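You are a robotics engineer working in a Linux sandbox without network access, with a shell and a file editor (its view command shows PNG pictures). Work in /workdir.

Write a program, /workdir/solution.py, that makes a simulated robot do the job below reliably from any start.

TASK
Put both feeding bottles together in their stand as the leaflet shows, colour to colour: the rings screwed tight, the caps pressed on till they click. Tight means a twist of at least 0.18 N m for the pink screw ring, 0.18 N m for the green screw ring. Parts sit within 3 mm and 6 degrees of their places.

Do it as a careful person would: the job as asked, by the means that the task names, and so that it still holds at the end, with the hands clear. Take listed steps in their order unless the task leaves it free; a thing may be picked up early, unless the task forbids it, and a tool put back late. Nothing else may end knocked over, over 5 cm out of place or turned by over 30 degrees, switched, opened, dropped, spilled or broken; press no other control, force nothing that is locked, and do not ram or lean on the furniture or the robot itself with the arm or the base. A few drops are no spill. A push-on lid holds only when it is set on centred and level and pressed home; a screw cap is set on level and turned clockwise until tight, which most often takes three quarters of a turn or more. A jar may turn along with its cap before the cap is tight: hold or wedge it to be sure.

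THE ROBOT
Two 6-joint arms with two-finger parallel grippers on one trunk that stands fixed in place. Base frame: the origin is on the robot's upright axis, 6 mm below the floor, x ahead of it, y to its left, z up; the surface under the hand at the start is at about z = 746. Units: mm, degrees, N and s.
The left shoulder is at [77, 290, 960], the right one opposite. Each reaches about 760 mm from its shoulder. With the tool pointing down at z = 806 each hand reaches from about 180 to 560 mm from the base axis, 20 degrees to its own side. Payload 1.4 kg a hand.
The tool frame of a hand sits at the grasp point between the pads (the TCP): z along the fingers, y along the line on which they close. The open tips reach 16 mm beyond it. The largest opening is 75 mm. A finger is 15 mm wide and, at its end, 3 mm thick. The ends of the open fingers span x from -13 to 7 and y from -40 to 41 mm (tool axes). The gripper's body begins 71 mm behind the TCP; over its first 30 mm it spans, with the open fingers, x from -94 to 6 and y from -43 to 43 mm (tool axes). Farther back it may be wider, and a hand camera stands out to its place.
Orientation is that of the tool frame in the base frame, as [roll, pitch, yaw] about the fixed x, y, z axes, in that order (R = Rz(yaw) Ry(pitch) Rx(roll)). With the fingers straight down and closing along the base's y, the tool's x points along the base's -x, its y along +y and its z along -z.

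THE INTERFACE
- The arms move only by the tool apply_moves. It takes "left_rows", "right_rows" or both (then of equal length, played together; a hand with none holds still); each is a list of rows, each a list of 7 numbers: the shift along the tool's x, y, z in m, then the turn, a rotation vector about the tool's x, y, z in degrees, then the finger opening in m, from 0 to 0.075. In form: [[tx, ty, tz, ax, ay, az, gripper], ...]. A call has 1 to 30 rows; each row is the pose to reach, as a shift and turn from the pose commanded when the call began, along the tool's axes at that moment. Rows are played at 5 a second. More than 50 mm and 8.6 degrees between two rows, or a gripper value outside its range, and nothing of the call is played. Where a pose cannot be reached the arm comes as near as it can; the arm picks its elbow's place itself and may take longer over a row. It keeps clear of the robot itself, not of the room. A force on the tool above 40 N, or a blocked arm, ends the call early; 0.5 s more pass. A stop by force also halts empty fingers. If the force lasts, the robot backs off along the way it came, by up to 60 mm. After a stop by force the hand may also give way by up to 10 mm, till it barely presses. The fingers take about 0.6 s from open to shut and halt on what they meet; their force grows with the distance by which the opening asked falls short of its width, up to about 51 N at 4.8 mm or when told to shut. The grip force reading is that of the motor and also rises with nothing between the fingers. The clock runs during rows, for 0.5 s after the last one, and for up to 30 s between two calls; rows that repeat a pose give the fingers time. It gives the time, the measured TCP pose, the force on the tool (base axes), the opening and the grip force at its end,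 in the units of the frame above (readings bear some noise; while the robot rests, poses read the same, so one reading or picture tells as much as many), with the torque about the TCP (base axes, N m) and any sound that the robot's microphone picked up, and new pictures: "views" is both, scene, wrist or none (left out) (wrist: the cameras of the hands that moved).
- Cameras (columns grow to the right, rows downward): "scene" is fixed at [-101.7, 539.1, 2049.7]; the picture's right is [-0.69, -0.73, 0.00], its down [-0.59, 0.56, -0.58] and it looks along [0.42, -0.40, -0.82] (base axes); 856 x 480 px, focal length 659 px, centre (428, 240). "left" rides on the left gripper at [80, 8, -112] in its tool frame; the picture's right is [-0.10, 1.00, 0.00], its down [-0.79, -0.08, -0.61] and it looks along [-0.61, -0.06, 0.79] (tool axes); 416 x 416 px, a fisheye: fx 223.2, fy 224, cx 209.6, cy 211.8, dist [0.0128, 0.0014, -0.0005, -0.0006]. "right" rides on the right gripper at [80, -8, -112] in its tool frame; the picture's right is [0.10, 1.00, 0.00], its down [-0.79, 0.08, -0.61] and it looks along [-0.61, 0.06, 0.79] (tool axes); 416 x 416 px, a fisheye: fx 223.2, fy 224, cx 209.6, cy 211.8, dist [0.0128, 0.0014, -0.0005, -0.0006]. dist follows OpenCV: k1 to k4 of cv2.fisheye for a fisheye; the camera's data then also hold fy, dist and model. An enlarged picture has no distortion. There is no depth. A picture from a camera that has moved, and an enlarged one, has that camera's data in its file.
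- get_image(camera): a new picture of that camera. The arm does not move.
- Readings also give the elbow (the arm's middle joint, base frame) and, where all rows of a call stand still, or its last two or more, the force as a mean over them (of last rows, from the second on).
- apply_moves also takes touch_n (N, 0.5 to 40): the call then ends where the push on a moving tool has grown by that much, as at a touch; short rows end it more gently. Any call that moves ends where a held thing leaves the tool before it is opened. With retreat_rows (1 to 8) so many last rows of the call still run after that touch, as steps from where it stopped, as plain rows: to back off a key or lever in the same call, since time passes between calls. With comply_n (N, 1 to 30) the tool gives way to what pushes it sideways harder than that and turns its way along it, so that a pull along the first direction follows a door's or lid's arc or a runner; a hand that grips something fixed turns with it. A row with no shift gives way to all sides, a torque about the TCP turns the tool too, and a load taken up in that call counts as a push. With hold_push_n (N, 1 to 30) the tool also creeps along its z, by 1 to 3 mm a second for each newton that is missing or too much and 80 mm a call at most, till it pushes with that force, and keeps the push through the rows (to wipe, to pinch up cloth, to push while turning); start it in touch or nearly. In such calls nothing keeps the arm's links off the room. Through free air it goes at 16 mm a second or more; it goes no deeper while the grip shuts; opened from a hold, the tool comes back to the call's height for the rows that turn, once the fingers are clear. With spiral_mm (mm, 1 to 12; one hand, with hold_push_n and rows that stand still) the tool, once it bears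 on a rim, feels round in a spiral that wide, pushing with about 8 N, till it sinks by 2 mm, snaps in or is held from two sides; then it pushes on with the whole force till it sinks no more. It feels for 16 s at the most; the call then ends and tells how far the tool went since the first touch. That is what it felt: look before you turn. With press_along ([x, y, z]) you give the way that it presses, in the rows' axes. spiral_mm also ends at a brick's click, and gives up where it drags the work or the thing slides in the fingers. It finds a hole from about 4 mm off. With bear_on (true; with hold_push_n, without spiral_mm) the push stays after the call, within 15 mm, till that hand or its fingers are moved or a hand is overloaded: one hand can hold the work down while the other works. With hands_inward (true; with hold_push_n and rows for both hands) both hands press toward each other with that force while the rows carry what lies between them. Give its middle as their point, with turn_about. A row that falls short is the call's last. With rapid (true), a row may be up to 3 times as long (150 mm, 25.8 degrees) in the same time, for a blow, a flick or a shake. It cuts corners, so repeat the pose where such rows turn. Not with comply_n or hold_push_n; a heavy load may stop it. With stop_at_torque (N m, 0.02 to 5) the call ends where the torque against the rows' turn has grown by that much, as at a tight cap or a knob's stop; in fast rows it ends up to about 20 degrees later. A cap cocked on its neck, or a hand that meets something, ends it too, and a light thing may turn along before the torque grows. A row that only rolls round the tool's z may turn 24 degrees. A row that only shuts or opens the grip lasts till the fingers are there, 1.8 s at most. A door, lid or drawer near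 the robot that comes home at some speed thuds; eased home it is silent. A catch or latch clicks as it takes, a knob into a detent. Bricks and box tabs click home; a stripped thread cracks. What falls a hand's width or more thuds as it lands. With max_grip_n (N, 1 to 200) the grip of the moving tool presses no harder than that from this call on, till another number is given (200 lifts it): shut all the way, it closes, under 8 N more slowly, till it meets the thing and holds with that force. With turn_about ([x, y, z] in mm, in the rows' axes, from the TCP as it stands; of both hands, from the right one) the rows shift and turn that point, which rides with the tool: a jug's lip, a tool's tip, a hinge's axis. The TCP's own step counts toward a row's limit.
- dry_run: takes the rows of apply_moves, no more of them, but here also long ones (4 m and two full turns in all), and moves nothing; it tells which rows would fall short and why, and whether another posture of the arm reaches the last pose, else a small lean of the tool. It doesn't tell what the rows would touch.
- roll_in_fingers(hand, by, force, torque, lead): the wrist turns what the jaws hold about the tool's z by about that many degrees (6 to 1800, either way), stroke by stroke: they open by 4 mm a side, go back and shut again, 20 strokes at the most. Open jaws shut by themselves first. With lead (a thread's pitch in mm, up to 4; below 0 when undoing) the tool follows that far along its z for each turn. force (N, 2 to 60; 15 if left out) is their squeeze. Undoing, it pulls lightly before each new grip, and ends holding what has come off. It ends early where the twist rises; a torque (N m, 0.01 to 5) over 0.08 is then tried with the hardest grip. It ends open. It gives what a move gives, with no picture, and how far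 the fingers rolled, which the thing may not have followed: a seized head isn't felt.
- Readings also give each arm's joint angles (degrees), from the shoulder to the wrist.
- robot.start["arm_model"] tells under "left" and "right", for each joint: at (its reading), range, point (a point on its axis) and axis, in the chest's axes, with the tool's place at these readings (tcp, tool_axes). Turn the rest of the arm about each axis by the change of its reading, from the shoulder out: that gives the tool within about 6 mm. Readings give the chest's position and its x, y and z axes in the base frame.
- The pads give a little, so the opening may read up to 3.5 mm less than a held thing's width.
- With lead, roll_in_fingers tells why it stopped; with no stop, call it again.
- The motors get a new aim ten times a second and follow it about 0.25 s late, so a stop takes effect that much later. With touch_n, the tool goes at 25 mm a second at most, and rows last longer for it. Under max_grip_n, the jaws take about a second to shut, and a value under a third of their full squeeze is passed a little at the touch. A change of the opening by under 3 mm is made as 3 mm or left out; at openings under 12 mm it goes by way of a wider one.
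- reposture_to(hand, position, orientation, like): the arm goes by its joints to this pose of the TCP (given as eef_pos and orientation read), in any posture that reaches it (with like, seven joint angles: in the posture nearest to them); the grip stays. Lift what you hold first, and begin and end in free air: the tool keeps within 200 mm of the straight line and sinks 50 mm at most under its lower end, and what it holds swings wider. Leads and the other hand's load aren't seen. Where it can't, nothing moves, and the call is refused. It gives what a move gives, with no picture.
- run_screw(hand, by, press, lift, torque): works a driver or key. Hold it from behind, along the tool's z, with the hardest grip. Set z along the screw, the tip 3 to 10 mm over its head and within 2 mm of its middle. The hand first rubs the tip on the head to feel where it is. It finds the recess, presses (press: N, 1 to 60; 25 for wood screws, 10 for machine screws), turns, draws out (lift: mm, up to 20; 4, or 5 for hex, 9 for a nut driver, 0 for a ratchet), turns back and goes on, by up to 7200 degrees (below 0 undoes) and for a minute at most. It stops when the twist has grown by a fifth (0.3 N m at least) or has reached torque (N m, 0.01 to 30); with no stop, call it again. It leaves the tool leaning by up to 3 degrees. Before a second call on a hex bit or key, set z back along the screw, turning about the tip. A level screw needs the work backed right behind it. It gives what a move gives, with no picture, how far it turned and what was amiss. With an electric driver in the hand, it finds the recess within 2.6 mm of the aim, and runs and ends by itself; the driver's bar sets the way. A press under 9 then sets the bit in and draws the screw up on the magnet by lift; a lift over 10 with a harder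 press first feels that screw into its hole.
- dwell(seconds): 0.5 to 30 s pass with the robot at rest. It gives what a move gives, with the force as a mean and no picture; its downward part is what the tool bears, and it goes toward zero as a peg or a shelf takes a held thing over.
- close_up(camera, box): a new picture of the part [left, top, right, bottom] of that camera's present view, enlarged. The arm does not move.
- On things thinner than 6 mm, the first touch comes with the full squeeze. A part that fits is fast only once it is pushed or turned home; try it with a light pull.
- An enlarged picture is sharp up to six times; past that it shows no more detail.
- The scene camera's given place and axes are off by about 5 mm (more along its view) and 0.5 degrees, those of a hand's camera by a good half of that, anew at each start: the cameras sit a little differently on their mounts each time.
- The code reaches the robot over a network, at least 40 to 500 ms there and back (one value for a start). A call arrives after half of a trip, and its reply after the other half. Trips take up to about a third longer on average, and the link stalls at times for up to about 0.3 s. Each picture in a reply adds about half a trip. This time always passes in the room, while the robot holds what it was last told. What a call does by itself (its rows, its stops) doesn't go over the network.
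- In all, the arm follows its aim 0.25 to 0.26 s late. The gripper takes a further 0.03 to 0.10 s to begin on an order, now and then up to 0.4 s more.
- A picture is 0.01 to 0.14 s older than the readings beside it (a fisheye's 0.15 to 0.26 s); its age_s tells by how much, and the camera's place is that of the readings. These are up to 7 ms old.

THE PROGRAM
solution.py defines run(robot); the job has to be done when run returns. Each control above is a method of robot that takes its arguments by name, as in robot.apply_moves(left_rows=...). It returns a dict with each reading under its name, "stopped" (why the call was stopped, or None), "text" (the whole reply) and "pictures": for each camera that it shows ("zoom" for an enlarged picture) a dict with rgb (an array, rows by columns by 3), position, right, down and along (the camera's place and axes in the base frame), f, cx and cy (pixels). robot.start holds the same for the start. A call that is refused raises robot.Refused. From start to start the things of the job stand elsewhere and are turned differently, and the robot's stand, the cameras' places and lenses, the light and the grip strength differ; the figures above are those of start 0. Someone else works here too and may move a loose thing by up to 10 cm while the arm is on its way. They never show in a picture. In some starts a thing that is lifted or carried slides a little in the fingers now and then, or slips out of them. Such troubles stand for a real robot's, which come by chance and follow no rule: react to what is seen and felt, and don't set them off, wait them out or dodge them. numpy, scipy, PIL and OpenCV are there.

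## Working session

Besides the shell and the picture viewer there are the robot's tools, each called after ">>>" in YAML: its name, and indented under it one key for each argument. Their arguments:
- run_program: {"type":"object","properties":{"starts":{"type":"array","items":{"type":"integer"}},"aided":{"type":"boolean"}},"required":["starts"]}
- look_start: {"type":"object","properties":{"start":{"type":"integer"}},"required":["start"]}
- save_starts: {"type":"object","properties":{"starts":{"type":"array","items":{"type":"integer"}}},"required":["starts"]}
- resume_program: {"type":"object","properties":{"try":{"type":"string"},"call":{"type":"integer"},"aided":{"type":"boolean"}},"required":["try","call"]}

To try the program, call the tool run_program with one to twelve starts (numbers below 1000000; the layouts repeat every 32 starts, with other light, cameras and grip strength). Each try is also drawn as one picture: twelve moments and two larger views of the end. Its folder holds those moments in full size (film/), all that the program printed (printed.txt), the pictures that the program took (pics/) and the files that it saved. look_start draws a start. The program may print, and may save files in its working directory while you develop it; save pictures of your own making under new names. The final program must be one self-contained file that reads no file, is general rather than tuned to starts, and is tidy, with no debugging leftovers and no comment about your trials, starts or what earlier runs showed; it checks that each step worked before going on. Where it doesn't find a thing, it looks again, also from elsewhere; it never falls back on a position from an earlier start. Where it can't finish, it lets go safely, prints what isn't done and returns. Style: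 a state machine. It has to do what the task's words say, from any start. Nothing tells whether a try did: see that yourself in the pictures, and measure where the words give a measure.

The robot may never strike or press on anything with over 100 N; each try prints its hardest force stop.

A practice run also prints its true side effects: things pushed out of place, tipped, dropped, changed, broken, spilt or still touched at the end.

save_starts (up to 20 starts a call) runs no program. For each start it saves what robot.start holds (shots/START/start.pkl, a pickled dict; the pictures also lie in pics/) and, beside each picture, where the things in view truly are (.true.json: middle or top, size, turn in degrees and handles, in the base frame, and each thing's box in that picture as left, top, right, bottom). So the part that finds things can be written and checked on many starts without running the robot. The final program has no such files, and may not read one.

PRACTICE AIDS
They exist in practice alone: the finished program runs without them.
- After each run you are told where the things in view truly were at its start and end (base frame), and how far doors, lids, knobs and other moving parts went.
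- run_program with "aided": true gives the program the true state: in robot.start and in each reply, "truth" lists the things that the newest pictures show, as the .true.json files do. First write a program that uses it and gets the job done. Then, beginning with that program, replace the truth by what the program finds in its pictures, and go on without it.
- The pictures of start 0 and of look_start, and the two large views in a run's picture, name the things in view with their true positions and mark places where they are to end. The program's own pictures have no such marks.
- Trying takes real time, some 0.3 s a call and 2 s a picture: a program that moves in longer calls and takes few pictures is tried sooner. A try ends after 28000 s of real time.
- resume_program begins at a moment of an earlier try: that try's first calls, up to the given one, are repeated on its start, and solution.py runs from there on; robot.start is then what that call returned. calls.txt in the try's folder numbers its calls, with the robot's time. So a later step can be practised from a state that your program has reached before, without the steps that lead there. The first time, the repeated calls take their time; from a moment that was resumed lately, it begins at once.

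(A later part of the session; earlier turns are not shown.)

```bash
cd /workdir && cat src/40_kinematics.py src/55_parts.py
```

```text
# ---------------------------------------------------------------- the build of an arm

SIDES = {"left": 1, "right": -1}
JOINT_AXES = np.array([Z, Y, Y, Y, X, Z])
JOINT_PLACES = shift(np.array([(0, 0, 0), (20, 0, 0), (0, 0, 264), (245, 0, 60), (0, 0, -74), (0, 0, 0)]))
TOOL = spin(Y, 180) @ shift((44, 0, 166.3))
LOWEST = np.array([-140, -84, -71, -172, -85, -116])
HIGHEST = np.array([140, 115, 82, -4, 85, 116])
LEAST_BEND = 9.2
LINK_MASSES = ((1, 1.4, (0, 0, 132)), (2, 1.0, (122, 0, 30)), (3, 0.45, (0, 0, 0)),
               (4, 0.4, (0, 0, 0)), (5, 0.8, (-9, 0, -56)))
WIDE_OPEN, FINGERTIP = 75.0, 16
PAD = np.array([-1.0, 0, 7])
SHELF = box((-90, 170), (-440, 440), (790, 858))

# Balls (x, y, z, radius) that fill a finger from its inner face, the rest of the hand, and links of the arm.
FINGER_BALLS = np.array([(x, r, z, r + slack) for x, z, r, slack in (
    (-4, 14, 2, 0), (5, 10.5, 2, 0), (-10, 8, 2, 0), (-2, 5, 2.5, 0), (4.5, 2, 2.5, 0), (-16, -1, 3, 0), (-6, -3, 3, 0),
    (3.5, -8, 3.5, 0), (-24, -10, 3.5, 0), (-11, -12, 4, 0), (2, -19, 5, 1), (-34, -22, 6, 1), (-17, -23, 6, 1),
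    (0, -32, 8, 1), (-48, -34, 9, 1), (-24, -36, 9, 1), (-4, -50, 12, 2), (-28, -52, 12, 2), (-50, -52, 12, 2),
    (-68, -49, 12, 2), (-85, -54, 12, 2))])
ON_FINGERS = 2 * len(FINGER_BALLS)  # so many of the balls of a hand, which come first, are those of its fingers
CAMERA_CORNERS = apply(spin(Y, -37.6), box(*[(-11, 11)] * 3).corners)
CAMERA_BALLS = np.vstack([[0, 0, 0, 15], np.c_[CAMERA_CORNERS, np.full(8, 5)]]) + [85, 8, -119, 0]
HAND_BALLS = np.vstack([
    [(x, y, -81, 24) for x in (-12, -44, -76) for y in (-26, 0, 26)],
    [(x, y, z, 11) for x in (1, -86) for y in (-39, 39) for z in (-68, -93)],
    [(-44, 0, z, 35) for z in (-115, -145, -175)],
    [(x, 4, -116, 10) for x in (0, 20, 40, 60)],
    CAMERA_BALLS])
LINK_BALLS = {1: np.array([(0, 0, z, 52) for z in (0, 66, 132, 198, 264)]),
              2: np.array([(x, 0, 60, 46) for x in (0, 50, 100, 150, 200, 245)]),
              3: np.array([(30, 0, -35, 40), (46, 0, -88, 38)])}


def link_frames(angles):
    """The frames after each joint, from the shoulder, for one set of joint angles or many."""
    turns = (place @ spin(axis, angle)
             for place, axis, angle in zip(JOINT_PLACES, JOINT_AXES, np.moveaxis(angles, -1, 0)))
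    return list(itertools.accumulate(turns, np.matmul))


def tool_frame(angles):
    return link_frames(angles)[-1] @ TOOL


def joint_angles(tools):
    """The joint angles for tool poses. Toward a pose beyond its reach, the arm is stretched as far as it may."""
    wrist = tools @ inverse(TOOL)
    bearing = heading(wrist[..., :3, 3])
    wrist = spin(Z, -bearing) @ wrist
    pitch = np.arctan2(wrist[..., 0, 2], wrist[..., 2, 2])
    out, up = wrist[..., 0, 3] - 20 + 74 * np.sin(pitch), wrist[..., 2, 3] + 74 * np.cos(pitch)
    upper, fore = 264, np.hypot(245, 60)
    bend = np.arccos(np.clip((out ** 2 + up ** 2 - upper ** 2 - fore ** 2) / (2 * upper * fore),
                             -1, np.cos(np.radians(LEAST_BEND))))
    shoulder = np.arctan2(out, up) - np.arctan2(fore * np.sin(bend), upper + fore * np.cos(bend))
    elbow = bend - np.arctan2(245, 60)
    lean, roll = np.arcsin(np.clip(-wrist[..., 1, 2], -1, 1)), np.arctan2(wrist[..., 1, 0], wrist[..., 1, 1])
    return np.degrees(np.stack([np.radians(bearing), shoulder, elbow, pitch - shoulder - elbow, lean, roll], axis=-1))


def jacobian(angles):
    """The step of the tool for one degree of each joint."""
    frames = np.array(link_frames(angles))
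    axes = np.einsum("jab,jb->ja", frames[:, :3, :3], JOINT_AXES)
    return np.c_[np.radians(np.cross(axes, (frames[-1] @ TOOL)[:3, 3] - frames[:, :3, 3])), axes].T


def joint_torques(angles, wrench):
    """The joint torques (N m) with which the tool exerts a force and a torque."""
    return jacobian(angles).T @ np.r_[np.degrees(wrench[:3]) / 1000, wrench[3:]]


def weight_torques(angles):
    """The torque of the arm's own weight on each joint (N m)."""
    frames = np.array(link_frames(angles))
    axes = np.einsum("jab,jb->ja", frames[:, :3, :3], JOINT_AXES)
    return sum((np.arange(6) <= link) * np.cross(axes, apply(frames[link], place) - frames[:, :3, 3])[:, 2]
               * -0.00981 * mass for link, mass, place in LINK_MASSES)


def hand_balls(side, opening):
    finger = FINGER_BALLS + [0, opening / 2, 0, 0]
    return np.vstack([finger, finger * [1, -1, 1, 1], HAND_BALLS * [1, side, 1, 1]])


class ArmModel:
    """Where an arm and its camera truly are. Its errors are learnt from the pictures."""
    OFFSETS, SAG, PLAY, MOUNT, BASE = (slice(6 * i, 6 * i + 6) for i in range(5))
    BACKLASH = np.array([0.15, 0.08, 0.01, 0.05, 0.11, 0.08])
    PLAY_SIZE = np.array([0.06, 0.07, 0.07, 0.14, 0.14, 0.12])
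    # In this posture the readings give the tool's true position, whatever the joints' errors are.
    ZEROED = np.array([-3.3, 29.5, -22.1, -7.4, 0, -1.7])

    def __init__(self, name):
        self.name, self.side = name, SIDES[name]
        self.shoulder = shift((60, 300 * self.side, 960))
        self.zeroed = self.ZEROED * [self.side, 1, 1, 1, 1, self.side]
        self.zeroed_torques = weight_torques(self.zeroed)
        self.errors = np.r_[0, 0, -0.6, 1.5, 0, 0, 0, 0.05, 0.12, 0.55, 1.0, 0, np.zeros(12),
                            -0.6, 0.5 * self.side, 0.2, 0.2 * self.side, 0.15 * self.side - 0.65, 0]
        self.readings, self.torques, self.ways = self.zeroed, self.zeroed_torques, np.zeros(6)
        self.opening = WIDE_OPEN
        self.load, self.hold = None, np.eye(4)
        self.nudge(0)

    def first_doubt(self):
        doubt = doubt_of((0.5, 0.6, 0.8, 3.5, 1.8, 2.5), (0, 0.03, 0.1, 0.25, 0.45, 0), self.PLAY_SIZE,
                         (2.2, 2.2, 2.2, 0.25, 0.25, 0.25), (0.8, 0.8, 1.0, 0.15, 0.15, 0))
        view = np.array([-0.61, 0, 0.79, 0, 0, 0])
        doubt[self.MOUNT, self.MOUNT] += 25 * np.outer(view, view)
        return doubt

    def _true(self, errors):
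        """The true frame of the shoulder, and the true joint angles, with these errors."""
        base = nudged(self.shoulder, errors[self.BASE] * [0, 0, 0, 1, 1, 1])
        zeroed = self.zeroed + errors[self.OFFSETS] + errors[self.SAG] * self.zeroed_torques
        base[:3, 3] += (errors[self.BASE][:3]
                        + (self.shoulder @ tool_frame(self.zeroed) - base @ tool_frame(zeroed))[:3, 3])
        return base, (self.readings + errors[self.OFFSETS] + errors[self.SAG] * self.torques + errors[self.PLAY]
                      - self.BACKLASH * self.ways)

    def nudge(self, step):
        self.errors = self.errors + step
        self.base, self.angles = self._true(self.errors)
        self.tool = self.base @ tool_frame(self.angles)
        if self.load:
            self.load.move(self.tool @ self.hold)

    def camera(self, mount, change=0):
        """The true pose of a camera that is said to sit at mount on the tool."""
        base, angles = self._true(self.errors + change)
        return base @ tool_frame(angles) @ nudged(mount, (self.errors + change)[self.MOUNT])

    def camera_slopes(self, mount):
        """The step of the camera for each of the errors."""
        camera = self.camera(mount)
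        return np.array([step_between(camera, self.camera(mount, change))
                         for change in 0.01 * np.eye(len(self.errors))]).T / 0.01

    def angles_for(self, tools):
        return joint_angles(inverse(self.base) @ tools)

    def readings_for(self, angles):
        readings = angles - self.errors[self.OFFSETS] - self.errors[self.PLAY] + self.BACKLASH * self.ways
        return readings - self.errors[self.SAG] * weight_torques(readings)

    def leeway(self, angles):
        """How far each joint is from its limits, both truly and as it is read."""
        offsets = self.errors[self.OFFSETS]
        return np.minimum(angles - np.maximum(offsets, 0) - LOWEST, HIGHEST - angles + np.minimum(offsets, 0))

    def balls(self, angles, opening):
        """Centres and radii of balls that fill the arm."""
        frames = link_frames(angles)
        groups = ([(frames[-1] @ TOOL, hand_balls(self.side, opening))]
                  + [(frames[i], balls) for i, balls in LINK_BALLS.items()])
        return (np.concatenate([apply(self.base @ frame, balls[:, :3]) for frame, balls in groups], axis=-2),
                np.concatenate([balls[:, 3] for _, balls in groups]))

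    @staticmethod
    def own_gap(centres, radii):
        """The room between the camera and the long links of its arm, given the arm's balls."""
        count = len(hand_balls(1, 0))
        camera, links = count - len(CAMERA_BALLS), slice(count, -len(LINK_BALLS[3]))
        return (norm(centres[:, links] - centres[:, [camera]], axis=2) - radii[links]).min(axis=1) - 35


# ---------------------------------------------------------------- how the parts are handled

@dataclass
class Part:
    """How a kind of part is held and put on its support, which is the stand or a bottle (mm and N)."""
    colour: str      # None where it has the colour of its bottle
    seat: float      # height of its underside over that of its support once it is in place
    holds: tuple     # heights on its axis where the pads may take it, the best first
    opening: float   # of the fingers, before and after they hold it
    squeeze: float   # grip force
    hover: float     # height over its seat at which it is clear of its support
    entry: float     # height over its seat at which it would strike its support unless it is lined up well
    release: float   # height over its seat to which it is lowered
    bears: bool      # whether it then bears on its support, or has still to sink into place
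    leeway: tuple    # how far aside, how high and how tilted it may be seen and still count as seated
    guide: float = 0  # height on its axis of what has to enter its support
    squashes: tuple = (1,)  # shares of its width to which the fingers may narrow it


# In the order of the leaflet.
PARTS = {
    "bottle": Part(None, seat=8, holds=(86, 45), opening=75, squeeze=30,
                   hover=52, entry=29, release=0, bears=True, leeway=(12, 8, 7)),
    "tube": Part("blue", seat=28, holds=(101, 66), opening=64, squeeze=20,
                 hover=116, entry=18, release=8, bears=False, leeway=(4, 3.5, 8), guide=90),
    "teat": Part("amber", seat=132, holds=(16,), opening=58, squeeze=6,
                 hover=38, entry=9, release=3, bears=False, leeway=(3.5, 2.5, 6), squashes=(0.7, 0.78, 0.86, 0.94)),
    "ring": Part(None, seat=113.3, holds=(12.5, 16), opening=75, squeeze=30,
                 hover=74, entry=21.5, release=5.5, bears=True, leeway=(4, 9, 7)),
    "cap": Part(None, seat=130, holds=(19,), opening=75, squeeze=14,
                hover=58, entry=7, release=3, bears=True, leeway=(3.5, 5, 6), squashes=(0.93, 0.97, 1)),
}
```

```bash
cd /workdir && cat src/90_job.py
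```

```text
# ---------------------------------------------------------------- the job, as a state machine

# A picture or posture so odd that the reckoning fails counts as trouble, too.
MISHAPS = (Trouble, ArithmeticError, LookupError, ValueError, cv2.error)


class State(Enum):
    SURVEY = auto()
    CHOOSE = auto()
    SEARCH = auto()
    DRAG = auto()
    PICK = auto()
    LIFT = auto()
    CARRY = auto()
    SET_DOWN = auto()
    ALIGN = auto()
    LOWER = auto()
    SCREW = auto()
    CLAMP = auto()
    TIGHTEN = auto()
    PRESS = auto()
    RELEASE = auto()
    CHECK = auto()
    RECOVER = auto()
    INSPECT = auto()
    FINISH = auto()
    DONE = auto()


class Job:
    """Each state has a method of its name, which does a step, checks it and returns the next state."""
    # Tool poses from a shoulder: bearing to its own side, distance, height, tilt outward, lean and roll.
    PARKED = (45, 270, 50, 10, 0, 0)
    LOOKOUTS = ((-20, 330, 100, 32, 0, 0), (-45, 270, 50, 8, 0, 0),
                (-50, 400, 60, 25, 10, -55), (15, 330, 60, 25, -10, 50))
    MOST_STATES, MOST_SETBACKS, MOST_SEARCHES, MOST_TRIES_A_HOLD = 1500, 12, 24, 3
    TIGHT = 0.4           # N m, with a margin over what is asked
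    SCREW_PUSH = 10       # N; it also keeps the bottle from turning in its hole
    THREAD_TURN = 640     # degrees after which a ring should be down
    # Where a part is tried while it strikes its support (mm): toward the camera, which judges distance least well,
    # and aside.
    PROBES = ((0.7, 0), (2, 0), (-0.6, 0), (0.5, 1.4), (0.5, -1.4), (3.3, 0), (-1.9, 0))
    PRESS_PUSHES = (6, 12, 17, 21, 25, 29, 33)

    def __init__(self, robot):
        self.body = Body(robot)
        self.world = World(self.body.arms)
        self.eyes = Eyes(self.body, self.world)
        self.planner = Planner(self.world)
        self.move = self.spin = self.released = self.failed = None
        self.fewest_open = len(self.world.open_steps())
        self.setbacks = self.searches = self.tries = self.probe = 0
        self.state, self.inspected = State.SURVEY, False

    def run(self):
        for count in itertools.count():
            if self.state is State.DONE:
                return
            spent = count > self.MOST_STATES or self.setbacks > self.MOST_SETBACKS
            if (spent and self.state in (State.CHOOSE, State.CARRY)) or self.setbacks > 2 * self.MOST_SETBACKS:
                self.state = State.FINISH
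            self.state = self.step(self.state)

    def step(self, state):
        try:
            return getattr(self, state.name.lower())()
        except MISHAPS as trouble:
            print(f"{state.name.lower()}: {trouble}")
            self.setbacks += 1
            self.tries += 1
            if state is not State.RECOVER:
                self.failed = state
            return State.RECOVER

    @staticmethod
    def posture(arm, bearing, distance, height, tilt, lean, roll):
        return joint_angles(spin(Z, bearing * arm.side) @ shift((distance, 0, height)) @ spin(Y, 180 - tilt)
                            @ spin(X, lean * arm.side) @ spin(Z, roll * arm.side))

    def go(self, arm, angles):
        if norm(angles - arm.angles) > 4:
            arm.travel(self.planner.route(arm, angles))

    def park(self, arm):
        self.go(arm, self.posture(arm, *self.PARKED))

    def go_over(self, opening):
        """Goes over the thing of the move. Tells whether it is still where the move was planned for."""
        arm, thing, grip = self.move.arm, self.move.thing, self.move.grip
        planned, arm.gap = thing.pose @ grip, opening
        self.park(self.world.other(arm))
        self.go(arm, arm.angles_for(shift(self.planner.way_up(thing)) @ planned))
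        self.world.stir(thing.carrier or thing)
        self.eyes.review(arm)
        if LOST in (thing.state, (thing.carrier or thing).state) or not alike(planned, thing.pose @ grip, 12, 8):
            return False
        arm.way_out = shift(self.planner.way_up(thing)) @ thing.pose @ grip
        arm.settle(arm.way_out, tolerance=4)
        return True

    def look_toward(self, spot):
        """Looks at a spot on the table from a new place."""
        arm = min(self.world.arms,
                  key=lambda arm: norm(spot - arm.shoulder[:2, 3]) + self.planner.random.uniform(0, 200))
        self.park(self.world.other(arm))
        self.go(arm, self.planner.lookout(arm, self.eyes.lenses[arm].mount, np.r_[spot, self.world.table.height]))
        self.eyes.review(arm)

    def goal(self):
        """Where the load is to come to rest."""
        move = self.move
        return (move.arm.load.seat_on(move.support) if move.support else move.rest) @ self.spin

    def tool_over_goal(self, height):
        tool = raised(self.goal(), height) @ inverse(self.move.arm.hold)
        toward_camera = unit((apply(tool, CAMERA_BALLS[0, :3]) - self.goal()[:3, 3]) * [1, 1, 0])
        return shift(np.dot(self.PROBES[self.probe], [toward_camera, np.cross(Z, toward_camera)])) @ tool

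    def settle_load(self, height, **options):
        """Brings the point of the load that first meets its support over its goal."""
        arm, part = self.move.arm, self.move.arm.load.part
        arm.settle(self.tool_over_goal(height), point=apply(arm.hold, part.guide * Z), **options)

    def load_height(self):
        return (self.move.arm.load.pose - self.goal())[2, 3]

    def check_thing(self, strict=False):
        """Measures where the thing is that is to be taken."""
        arm, thing = self.move.arm, self.move.thing
        if not self.eyes.confirm(self.eyes.look_at(arm, thing), thing, strict):
            thing.become(LOST)
            raise Trouble(f"the {thing} is no longer in front of the fingers")

    def check_load(self, view, **options):
        """Measures how the load is held. It has to be seen before it goes into its place."""
        if not view.arm.holds() or (not self.eyes.find_in_hand(view, **options) and self.move.support):
            raise Trouble(f"the {view.arm.load} is not in the hand as it should be")

    def looks_entered(self):
        """Whether a soft load has truly gone down over its support, and not just given way in the fingers."""
        arm, part, before = self.move.arm, self.move.arm.load.part, self.move.arm.hold
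        view = self.eyes.look_at(arm, arm.load, self.move.support)
        self.eyes.confirm(view, self.move.support)
        self.check_load(view)
        if not alike(before, arm.hold, np.inf, 8):
            raise Trouble(f"the {arm.load} has tipped in the fingers")
        return self.load_height() < part.release + 2.8

    def clicked(self):
        return any("snap" in sound for sound in self.body.sounds)

    def is_down(self, ring):
        return ring.turned >= self.THREAD_TURN * (1 if ring.proud < 2.5 else 2)

    # ------------------------------------------------------------ the states

    def survey(self):
        """Looks over the table from high up with both cameras."""
        for arm in self.body.arms:
            arm.travel([self.posture(arm, *self.PARKED)])
        for arm in self.body.arms:
            for lookout in self.LOOKOUTS:
                arm.travel([self.posture(arm, *lookout)])
                self.eyes.review(arm)
            arm.travel([self.posture(arm, *self.PARKED)])
        return State.CHOOSE

    def choose(self):
        """Plans the next move for the first step of the leaflet that is not done."""
        world, planner = self.world, self.planner
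        world.note_seated()
        steps = world.open_steps()
        if len(steps) < self.fewest_open:
            self.fewest_open, self.setbacks = len(steps), 0
        if not steps:
            return State.FINISH if self.inspected else State.INSPECT
        if world.lost():
            return State.SEARCH if self.searches < self.MOST_SEARCHES else State.FINISH
        planner.note_table()
        planner.daring = self.setbacks
        self.eyes.clues, self.eyes.thorough = {}, False
        kind = steps[0][0]
        begun = [rider for bottle in world.bottles for rider in bottle.riders
                 if rider.kind == kind and (kind, bottle) in steps]
        moves = [planner.regrip(rider, kind == "ring" and not self.is_down(rider)) for rider in begun]
        if len(steps) == len(world.parts):
            moves = planner.rescue()
        wanted = [(thing, support) for thing in world.parts for support in world.places_for(thing)
                  if thing.kind == kind and thing.state == LOOSE and not thing.sits_on(support)]
        moves = moves or [planner.transfer(thing, support) for thing, support in wanted]
        if all(move.cost == np.inf for move in moves):
            for thing, _ in wanted:
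                thing.become(LOST)
            raise Trouble(f"no way was found to handle a {kind}")
        self.move, self.inspected = min(moves, key=lambda move: move.cost), False
        return State.PICK if self.move.drags is None else State.DRAG

    def search(self):
        """Looks for a lost thing from a new place: at a clue, ever farther round where it was, or anywhere."""
        lost, random = self.world.lost(), self.planner.random
        spot = random.uniform((250, -500), (700, 500))
        if self.searches % 3 < 2 and lost[0].colour in self.eyes.clues:
            spot = self.eyes.clues.pop(lost[0].colour)[:2]
        elif self.searches < self.MOST_SEARCHES / 2 and lost[0].pose is not None:
            spot = lost[0].middle[:2] + random.normal(0, 20 * self.searches, 2)
        self.searches += 1
        self.eyes.thorough = self.searches > 2
        self.look_toward(spot)
        if len(self.world.lost()) < len(lost):
            self.searches = 0
        return State.CHOOSE

    def drag(self):
        """Rolls or shoves a thing with the shut fingers, as it cannot be taken where it is."""
        arm, thing, grip = self.move.arm, self.move.thing, self.move.grip
        if self.go_over(opening=0):
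            arm.line(thing.pose @ grip, pace=6)
            arm.way_out = shift(self.move.drags[-1]) @ arm.way_out
            arm.line(*(shift(self.move.drags) @ thing.pose @ grip), pace=6)
            arm.back_out()
            thing.become(LOST)
        return State.CHOOSE

    def pick(self):
        """Takes hold of a thing."""
        arm, thing, grip = self.move.arm, self.move.thing, self.move.grip
        self.tries = 0
        self.body.sounds.clear()
        if not self.go_over(thing.part.opening):
            return State.CHOOSE
        if thing.state == LOOSE:
            self.check_thing(strict=self.setbacks < self.MOST_SETBACKS / 2)
        arm.line(raised(thing.pose @ grip, 2))
        self.check_thing()
        arm.settle(thing.pose @ grip, point=PAD)
        arm.shut(thing.part.squeeze)
        width = 2 * thing.shape.radius_at(apply(grip, PAD)[2])
        if not min(thing.part.squashes) * width - 7 < arm.opening < width + 5:
            raise Trouble(f"the fingers shut to {arm.opening} mm on the {thing}")
        if thing.state == SEATED and not self.is_down(thing):
            arm.take(thing)
            return State.SCREW if thing.kind == "ring" else State.PRESS
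        if thing.state == SEATED:
            self.move.support = self.world.stand
        arm.take(thing.carrier or thing)
        return State.LIFT

    def lift(self):
        arm, thing, load = self.move.arm, self.move.thing, self.move.arm.load
        before, arm.way_out = load.pose, shift(self.planner.way_up(load)) @ arm.tool
        arm.back_out()
        if not arm.holds():
            raise Trouble(f"the {load} did not come along")
        if load is thing:
            return State.CARRY
        view = self.eyes.look_at(arm, load, self.world.stand)
        if self.eyes.find_in_hand(view) or not self.eyes.fit(view, load, before, doubt_of(2, 2, 2, 2, 2, 2)).good:
            return State.CLAMP
        arm.take(thing)
        self.world.lay(load, before, 0)
        self.move.support, thing.turned = load, 0.0
        raise Trouble(f"the {thing} came off its bottle")

    def carry(self):
        """Takes the load over its place, and looks at both."""
        move, arm, self.probe = self.move, self.move.arm, 0
        if self.tries >= self.MOST_TRIES_A_HOLD or move.support not in self.world.places_for(arm.load):
            move.support = None
        if move.support:
            places = [arm.load.seat_on(move.support)]
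        elif self.tries or move.rest is None:
            places = self.planner.rests(arm.load, as_it_is=self.tries > self.MOST_TRIES_A_HOLD)
        else:
            places = [move.rest]
        move.rest, self.spin = self.planner.placing(arm, places, bool(move.support))
        hover = arm.load.part.hover if move.support else RISE
        planned = self.tool_over_goal(hover)
        self.go(arm, arm.angles_for(planned))
        if move.support:
            self.world.stir(move.support)
        self.eyes.review(arm)
        self.check_load(self.eyes.look_at(arm, arm.load))
        if ((move.support and move.support not in self.world.places_for(arm.load))
                or not alike(planned, self.tool_over_goal(hover), 15, 10)):
            raise Trouble(f"the {arm.load} or its place has shifted")
        arm.way_out = self.tool_over_goal(hover)
        self.settle_load(hover, tolerance=3)
        return State.ALIGN if move.support else State.SET_DOWN

    def set_down(self):
        """Lowers the load onto the table."""
        self.move.arm.line(self.tool_over_goal(6))
        self.move.arm.settle(self.tool_over_goal(0), tolerance=1.2)
        return State.RELEASE

    def align(self):
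        """Lines the load up by eye just over its support."""
        arm, support, part = self.move.arm, self.move.support, self.move.arm.load.part
        arm.line(self.tool_over_goal(part.entry + 11))
        for _ in range(3):
            view, before = self.eyes.look_at(arm, arm.load, support), arm.tool
            self.eyes.confirm(view, support)
            self.check_load(view, most_swing=8)  # half hidden in its support, it can look more tilted than it is
            self.settle_load(part.entry + 4, tolerance=0.8)
            if alike(before, arm.tool, 14, 4):
                break
        return State.LOWER

    def lower(self):
        """Lowers the load into its place: gently at first, to feel whether it enters."""
        arm, part = self.move.arm, self.move.arm.load.part
        entered = max(part.entry - 7, part.release)
        self.settle_load(entered, tolerance=1.3, tries=3)
        down = self.load_height() < entered + 3.7
        if down and part.bears:
            arm.line(self.tool_over_goal(part.release - 2), pace=5)
            down = self.load_height() < max(entered - 1, part.release + 4)
        elif down:
            self.settle_load(part.release, tolerance=1.3, tries=3)
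            down = self.load_height() < part.release + 2.8 and (arm.load.kind != "teat" or self.looks_entered())
        if down:
            return {"ring": State.SCREW, "cap": State.PRESS}.get(arm.load.kind, State.RELEASE)
        if self.probe + 1 == len(self.PROBES):
            raise Trouble(f"the {arm.load} does not go down into its place")
        self.probe += 1
        return State.ALIGN

    def screw(self):
        """Turns a ring by one stroke while pushing its bottle into the stand."""
        arm, ring = self.move.arm, self.move.thing
        step, before = 4, arm.tool
        path = self.planner.stroke(arm, pose(self.move.support.pose[:3, :3], ring.pose[:3, 3]), step)
        push = self.SCREW_PUSH * (1.6 if ring.turned > self.THREAD_TURN else 1)
        arm.follow([path[0], path[0], *path], push, rest=2)
        ring.turned += -heading((arm.tool @ inverse(before))[:3, 0]) % 360
        return State.RELEASE

    def clamp(self):
        """Holds the bottle out by its ring, and takes its foot with the other hand."""
        arm, bottle = self.move.arm, self.move.arm.load
        holder = self.world.other(arm)
        frame, grip = self.planner.meeting(arm)
        self.go(arm, arm.angles_for(frame @ inverse(arm.hold)))
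        self.check_load(self.eyes.look_at(arm, bottle))
        holder.gap = WIDE_OPEN
        self.go(holder, holder.angles_for(bottle.pose @ grip @ shift(-RISE * Z)))
        holder.way_out = holder.tool
        view = self.eyes.look_at(holder, bottle)
        fit = self.eyes.fit(view, bottle, bottle.pose, doubt_of(4, 4, 4, 2, 2, 2))
        target = (fit.pose if fit.good else bottle.pose) @ grip
        holder.settle(target @ shift(-RISE * Z), tolerance=3)
        holder.line(target)
        holder.settle(target, tolerance=1.5)
        holder.shut(40)
        if not 44 < holder.opening < 56:
            raise Trouble(f"the foot of the {bottle} is not in the hand")
        return State.TIGHTEN

    def tighten(self):
        """Turns the ring in small steps till the hand on the bottle feels the twist."""
        arm, ring, bottle = self.move.arm, self.move.thing, self.move.arm.load
        holder, frame = self.world.other(arm), bottle.pose
        holder.relax()

        def twist():
            force, torque = holder.wrench[:3], holder.wrench[3:]
            return -frame[:3, 2] @ (torque + np.cross(holder.tool[:3, 3] - frame[:3, 3], force) / 1000)

        idle = twist()
        for angles in self.planner.stroke(arm, frame, 2)[1:]:
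            arm.follow([angles], rest=0)
            if twist() - max(idle, 0) > self.TIGHT:
                ring.fast = True
                break
        else:
            ring.turned = self.THREAD_TURN - 200
        arm.relax()
        holder.open(WIDE_OPEN)
        holder.back_out()
        self.park(holder)
        return State.CARRY

    def press(self):
        """Pushes a cap harder and harder till it clicks."""
        arm, cap = self.move.arm, self.move.thing
        arm.shut(40)
        height = arm.tool[2, 3]
        for push in self.PRESS_PUSHES:
            arm.follow([arm.angles], push)
            if self.clicked():
                return State.RELEASE
            if height - arm.tool[2, 3] > 8 + 0.8 * push:
                break
        raise Trouble(f"the {cap} did not click")

    def release(self):
        arm, self.released = self.move.arm, self.move.arm.load
        self.released.become(LOST)
        self.released.fast |= self.released.kind == "cap" and self.clicked()
        arm.open(self.move.thing.part.opening)
        arm.way_out = raised(arm.tool, CLEAR)
        arm.back_out()
        return State.CHECK

    def check(self):
        """Looks how the thing that was let go has come to rest."""
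        arm, support, thing = self.move.arm, self.move.support, self.released
        if support:
            self.world.stir(support)
            thing.become(LOOSE)
            view = self.eyes.look_at(arm, thing, support)
            self.eyes.confirm(view, support)
            if not self.eyes.find_at(view, thing, thing.seat_on(support)) or not thing.sits_on(support):
                thing.become(LOST)
                raise Trouble(f"the {thing} does not sit in its place")
        else:
            self.eyes.review(arm)
        return State.CHOOSE

    def recover(self):
        """Frees the hands after trouble. What is still held and free to be carried is put in its place anew."""
        carrying = self.failed in (State.LIFT, State.CARRY, State.SET_DOWN, State.ALIGN,
                                   State.LOWER, State.CLAMP, State.TIGHTEN)
        for arm in sorted(self.body.arms, key=lambda arm: bool(arm.load)):
            arm.get_in_step()
            if arm.load:
                arm.play([arm.command], rest=4)
            if arm.load and not (carrying and arm.holds()):
                self.move.support = None if carrying else self.move.support
                return State.RELEASE
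            if not arm.load and not arm.gap:
                arm.open(WIDE_OPEN)
            arm.back_out()
            if self.world.other(arm).load:
                self.park(arm)
        return State.CARRY if any(arm.load for arm in self.body.arms) else State.CHOOSE

    def inspect(self):
        """Looks at the finished bottles once more."""
        self.inspected = True
        self.look_toward(self.world.stand.middle[:2])
        return State.CHOOSE

    def finish(self):
        """Lets go of what is still held, takes the hands away and tells what is left undone."""
        for arm in sorted(self.body.arms, key=lambda arm: bool(arm.load)):
            with suppress(*MISHAPS):
                arm.get_in_step()
                if arm.load:
                    self.move.support = None
                    rests = self.planner.rests(arm.load, as_it_is=self.tries > self.MOST_TRIES_A_HOLD)
                    self.move.rest, self.spin = self.planner.placing(arm, rests, False)
                    self.go(arm, arm.angles_for(self.tool_over_goal(RISE)))
                    self.set_down()
            with suppress(*MISHAPS):
                arm.open(WIDE_OPEN)
                arm.back_out()
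                self.park(arm)
        undone = [f"the {kind} step of the {bottle}" for kind, bottle in self.world.open_steps()]
        print("Not done: " + ", ".join(undone) if undone else "Both bottles are put together in their stand.")
        return State.DONE


def run(robot):
    Job(robot).run()
```

```bash
cd /workdir && cat dev/hooks.py; cat tools/replay.py | head -60; ls runs | awk -F'start' '{ if ($2 % 32 == 21) printf "%s ", $0}'
```

```text
# ======== development hooks
import os, pickle, time, sys
np.set_printoptions(suppress=True, precision=1, linewidth=220)
START = int(os.getcwd().split('start')[-1].split('_')[0])
class DEV: calls = 0; truth = None; log = open('log.txt', 'w'); moved = set(); aided = False; watch = False; verbose = False
def note(*a): print(DEV.calls, *a, file=DEV.log, flush=True)
def wrap(cls, name):
    def deco(f):
        old = getattr(cls, name); setattr(cls, name, lambda *a, **k: f(old, *a, **k))
    return deco
@wrap(Body, 'call')
def _(old, self, control, **k):
    DEV.calls += 1
    if control == 'apply_moves' and DEV.aided and DEV.watch: k['views'] = 'wrist'
    r = old(self, control, **k)
    if 'truth' in r: DEV.truth = r['truth']['things'] if isinstance(r['truth'], dict) else r['truth']
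    ex = [l for l in r['text'].split('\n') if not l.startswith(('left_', 'right_', 'time_s', 'chest', 'left joints allow', 'right joints allow', 'picture', 'stops so far'))]
    if ex and control not in ('close_up', 'get_image'): note('   !!', control, [e[:200] for e in ex])
    return r
def true_error(thing, frame):
    c = apply(frame, thing.shape.middle); ts = [t for t in (DEV.truth or []) if t['name'].endswith(thing.kind) and (thing.colour not in ('pink', 'green') or thing.colour in t['name'])]
    if not ts: return ''
    t = min(ts, key=lambda t: norm(t['centre'] - c)); return f"err {c - t['centre']} tilt {angle_between(frame[:3, 2], Z):.0f}/{t['tilt']}"
@wrap(Eyes, '_view')
def _(old, self, arm, shot):
    v = old(self, arm, shot); v.number = DEV.calls; v.drawn = cv2.resize(shot['rgb'][..., ::-1], None, fx=1.5, fy=1.5); v.lines = 0; save_view(v); v.shot = {k: x for k, x in shot.items() if k != 'rgb'}; cv2.imwrite(f'v/{v.number:04d}.png', shot['rgb']); return v
def save_view(v): os.makedirs('v', exist_ok=True); cv2.imwrite(f'v/{v.number:04d}.jpg', v.drawn)
def draw_fit(v, thing, fit):
    if not hasattr(fit, 'trace') or getattr(fit, 'drawn', 0): return
    fit.drawn = 1; _, px, ok = fit.trace
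    for u, a in zip(px, ok): cv2.circle(v.drawn, tuple(np.int32(((u + .5) * 1.5 - .5) * 16)), 12, (0, 255, 255) if a == 1 else (255, 255, 0) if a else (0, 0, 255), -1, 16, 4)
    v.lines += 1; cv2.putText(v.drawn, f'{thing} {fit.support:.2f} {fit.seen:.2f}', (4, 620 - 16 * v.lines), 0, .5, (255, 255, 0)); save_view(v)
@wrap(Eyes, 'fit')
def _(old, self, view, thing, *a, **k):
    TRACES.clear(); f = old(self, view, thing, *a, **k)
    if TRACES: f.trace = TRACES[0]
    return f
@wrap(Eyes, 'measure')
def _(old, self, view, thing, *a, **k):
    f = old(self, view, thing, *a, **k)
    if not f.good and (f.seen > .6 or view.fisheye is None): note('   miss', thing, f'{f.support:.2f} {f.seen:.2f}'); draw_fit(view, thing, f)
    return f
@wrap(Eyes, '_fit_new')
def _(old, self, view, thing, tilt, guess, slack):
    f = old(self, view, thing, tilt, guess, slack)
    if view.fisheye is None and f.support > .6: note('     cand', thing, tilt, f'{f.support:.2f} {f.detail:.2f} {f.seen:.2f}')
    return f
@wrap(Belief, 'correct')
def _(old, self, slopes, miss, weight):
    DEV.surprise = miss @ np.linalg.solve(np.eye(6) + weight @ self.doubt_about(slopes), weight) @ miss
    return old(self, slopes, miss, weight)
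@wrap(Eyes, 'learn')
def _(old, self, view, thing, fit):
    old(self, view, thing, fit); draw_fit(view, thing, fit)
    if view.fisheye is None or DEV.surprise > 12 or thing.kind == 'leaflet': note('   saw', view.arm.name[0], thing, f'{fit.support:.2f} {fit.seen:.2f} s{DEV.surprise:.0f}', thing.middle, true_error(thing, thing.pose))
@wrap(Thing, 'become')
def _(old, self, state):
    if state == LOST and self.state != HELD: note('   LOST', self)
    old(self, state)
@wrap(World, 'lay')
def _(old, self, thing, frame, tilt, *a): note('   FOUND', thing, tilt); old(self, thing, frame, tilt, *a)
def report(world):
    for arm in world.arms: note(arm.name, np.array2string(np.delete(arm.errors, np.r_[12:18]), precision=2))
    note('table', round(world.table.height, 1))
    for t in world.things: note(' ', t, t.state, *((t.middle, true_error(t, t.pose)) if t.pose is not None else ()))

import zlib, io
def off(a, b): return step_between(b, a)
@wrap(Arm, 'settle')
def _(old, self, target, *a, **k):
    e, n = off(self.tool, target), DEV.calls; old(self, target, *a, **k); note('   settle', e, '->', off(self.tool, target), DEV.calls - n)
@wrap(Arm, 'line')
def _(old, self, *a, **k): old(self, *a, **k); note('   line', off(self.tool, a[-1]), 'F', self.wrench[:3], self.opening)
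@wrap(Arm, 'shut')
def _(old, self, *a): old(self, *a); note('   shut', self.opening)
@wrap(Arm, 'follow')
def _(old, self, path, *a, **k):
    old(self, path, *a, **k)
    if DEV.state in (State.TIGHTEN, State.PRESS, State.SCREW):
        o = DEV.job.world.other(self)
        note('   follow', off(self.tool, self.base @ tool_frame(path[-1])), 'lead', self.command - self.readings, 'W', self.wrench * [1, 1, 1, 10, 10, 10], *((o.wrench * [1, 1, 1, 10, 10, 10], o.command - o.readings) if DEV.state == State.TIGHTEN else ()))
@wrap(Eyes, 'find_in_hand')
def _(old, self, view, **k):
    arm = view.arm; h = arm.hold; DEV.fits = []; r = old(self, view, **k); f = max(DEV.fits, key=lambda f: f.merit); draw_fit(view, arm.load, f)
    P = shift(apply(inverse(h), PAD))
    note('   in hand', r, arm.load, f'{f.support:.2f} {f.seen:.2f}', [f is g for g in DEV.fits].index(True), off(arm.hold @ P, h @ P), true_error(arm.load, arm.load.pose) if DEV.aided else ''); return r
@wrap(Eyes, 'find_at')
def _(old, self, view, thing, frame):
    DEV.fits = []; r = old(self, view, thing, frame)
    if not r: draw_fit(view, thing, DEV.fits[0])
    P = shift(thing.part.holds[0] * Z if thing.kind in PARTS else 0 * Z)
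    note('   find_at', r, thing, [f'{f.support:.2f} {f.seen:.2f}' for f in DEV.fits[:2]], off(thing.pose @ P, frame @ P)); return r
DEV.fits = []; DEV.state = None
@wrap(Eyes, 'fit')
def _(old, self, *a, **k): f = old(self, *a, **k); DEV.fits = DEV.fits[-40:] + [f]; return f
DEV.cases = open('cases.pkl', 'wb')
@wrap(Eyes, 'fit')
def _(old, self, view, thing, guess, doubt, shape=None):
    f = old(self, view, thing, guess, doubt, shape); w = self.world; fr = sys._getframe(); names = []
    while fr: names.append(fr.f_code.co_name); fr = fr.f_back
    pickle.dump(dict(n=view.number, shot=view.shot, place=view.place, tint=view.table_tint, i=w.things.index(thing), guess=guess, doubt=doubt, share=shape and shape.factors[1], why=[n for n in names if n not in ('_', '<lambda>', '<genexpr>')][:3],
                     things=[(t.pose, t.state) for t in w.things], arms=[(a.base, a.angles, a.opening) for a in w.arms], fit=(f.pose, f.support, f.seen)), DEV.cases); DEV.cases.flush(); return f
DEV.moves = open('moves.pkl', 'wb')
@wrap(Arm, 'play')
def _(old, self, commands, *a, **k):
    fr = sys._getframe(); names = []
    while fr: names.append(fr.f_code.co_name); fr = fr.f_back
    d = dict(arm=self.name, why=[n for n in names if n not in ('_', '<lambda>')][:3], c0=self.command, r0=self.readings, commands=np.array(commands), t0=self.reply['time_s'], stiction=np.copy(self.stiction))
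    old(self, commands, *a, **k)
    pickle.dump(dict(d, n=DEV.calls, c1=self.command, r1=self.readings, wrench=self.wrench, opening=self.opening, t1=self.reply['time_s'], load=self.load and self.load.kind), DEV.moves); DEV.moves.flush()
class Pk(pickle.Pickler):
    def persistent_id(s, o):
        if o is DEV.robot: return ('robot',)
        if isinstance(o, type) and globals().get(o.__name__) is o and o.__module__ == Job.__module__: return ('cls', o.__name__)
        if isinstance(o, np.ndarray) and o.size > 100000: return ('img', o.shape)
class Unpk(pickle.Unpickler):
    def persistent_load(s, p): return DEV.robot if p[0] == 'robot' else globals()[p[1]] if p[0] == 'cls' else np.zeros(p[1], np.float32)
_print = print
def print(*a, **k):
    if 'file' not in k:
        note('PRINT', *a); a = (DEV.calls,) + a
        if sys.exc_info()[0] not in (None, Trouble): import traceback; note(traceback.format_exc()); a += ('CRASH',)
    _print(*a, **k)
@wrap(Job, 'step')
def _(old, self, state):
    os.makedirs('st', exist_ok=True); b = io.BytesIO(); Pk(b).dump((self, state, DEV.calls)); open(f'st/{DEV.calls:04d}_{state.name}', 'wb').write(zlib.compress(b.getvalue(), 1))
    DEV.state, m = state, self.move
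    extra = (m.arm.name, m.thing, 'to', m.support or m.rest[:3, 3], f'cost {m.cost:.0f} alpha {np.degrees(np.arctan2(-m.grip[2, 0], -m.grip[2, 2])):.0f} h {apply(m.grip, PAD)[2]:.0f}', m.arm.angles_for(m.thing.pose @ m.grip).round(), f'turned {m.thing.turned:.0f} proud {m.thing.proud:.1f}' * (m.thing.state == SEATED)) if state == State.PICK else ()
    note(state.name, *extra); return old(self, state)
def run(robot):
    DEV.robot = robot; DEV.aided = 'truth' in robot.start
    if robot.start['time_s'] > 0:
        import glob
        job, state, DEV.calls = Unpk(io.BytesIO(zlib.decompress(open(glob.glob('/workdir/runs/' + open('/workdir/dev/resume.txt').read().strip())[0], 'rb').read()))).load()
    else: job, state = Job(robot), State.SURVEY
    DEV.job = job
    job.state = state
    try: job.run()
    except Exception as e:
        import traceback; note(traceback.format_exc()); _print('CRASH', repr(e)[:200])
    finally: report(job.world); note('cpu', time.process_time())
import sys,os,glob,pickle,numpy as np,cv2
sys.path.insert(0,'/workdir/tools'); import lib
np.set_printoptions(suppress=True,precision=2,linewidth=200)
S=lib.load()
def cases(run):
    d=sorted(glob.glob(f'/workdir/runs/{run}*'))[0]; f=open(d+'/cases.pkl','rb'); out=[]
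    while True:
        try: c=pickle.load(f)
        except Exception: break
        c['dir']=d; c['run']=run; out.append(c)
    return out
W=S.World([S.ArmModel(n) for n in S.SIDES]); _pic={}
def setup(c):
    for t,(p,s) in zip(W.things,c['things']): t.pose,t.state=p,s
    for a,(b,an,o) in zip(W.arms,c['arms']): a.base,a.angles,a.opening=b,an,o
    key=(c['dir'],c['n'])
    if key not in _pic:
        _pic.clear(); shot=dict(c['shot'],rgb=cv2.imread(f"{c['dir']}/v/{c['n']:04d}.png")); _pic[key]=S.Picture(shot,c['place'],c['tint'])
    _pic[key].place=c['place']
    return _pic[key],W.things[c['i']]
def refit(c,guess=None):
    p,t=setup(c); shape=S.Squashed(t.shape,c['share']) if c['share'] else t.shape
    S.TRACES.clear()
    E=S.Eyes.__new__(S.Eyes); E.world=W; p.eye=p.place[:3,3]
    for a in W.arms: a.tool=a.base@S.tool_frame(a.angles)
    p.arm=min(W.arms,key=lambda a:S.norm(S.apply(a.tool,[80,0,-112])-p.eye))
    return E.fit(p,t,c['guess'] if guess is None else guess,c['doubt'],shape)
def draw(c,k=2,mask=False):
    f=refit(c); p,t=setup(c)
    im=np.uint8(p.rgb[...,::-1]) if not mask else np.uint8(np.dstack([p.colour('table'),p.colour(t.colour),p.colour('wood')])*200)
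    im=cv2.resize(im,None,fx=k,fy=k)
    if S.TRACES:
        _,px,ok=S.TRACES[0]
        for u,a in zip(px,ok): cv2.circle(im,tuple(np.int32(((u+.5)*k-.5)*16)),14,(0,255,255) if a==1 else (255,255,0) if a else (0,0,255),-1,16,4)
    cv2.putText(im,f"{c['run']}/{c['n']} {t} {f.support:.2f} {f.seen:.2f}",(4,20),0,.55,(255,255,0),2)
    return im
def name(c): return W.things[c['i']].kind
if __name__=='__main__':
    import collections
    st=collections.defaultdict(dict)
    for run in [os.path.basename(d) for r in sys.argv[1:] for d in sorted(glob.glob(f'/workdir/runs/{r}*'))]:
        for c in cases(run):
            why=[w for w in c['why'] if w not in('fits',)][0]
            if ('dist' in c['shot'] and why!='find_in_hand') or why=='_fit_new': continue
            f=refit(c); d=st[name(c),why]; key=f"{run.replace('_start','s')}:{c['n']}"
            if key not in d or f.support>d[key][0]: d[key]=(f.support,c['fit'][1],f.seen)
    for k,v in sorted(st.items()): print(k,len(v),f'mean {np.mean([x[0] for x in v.values()]):.3f} was {np.mean([x[1] for x in v.values()]):.3f}',*[f'{n} {x[1]:.2f}>{x[0]:.2f}({x[2]:.1f})' for n,x in sorted(v.items(),key=lambda e:e[1])[:4]])
032_start21 044_start21 047_start21 052_start309 056_start1045 058_start405 061_start1077 
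```

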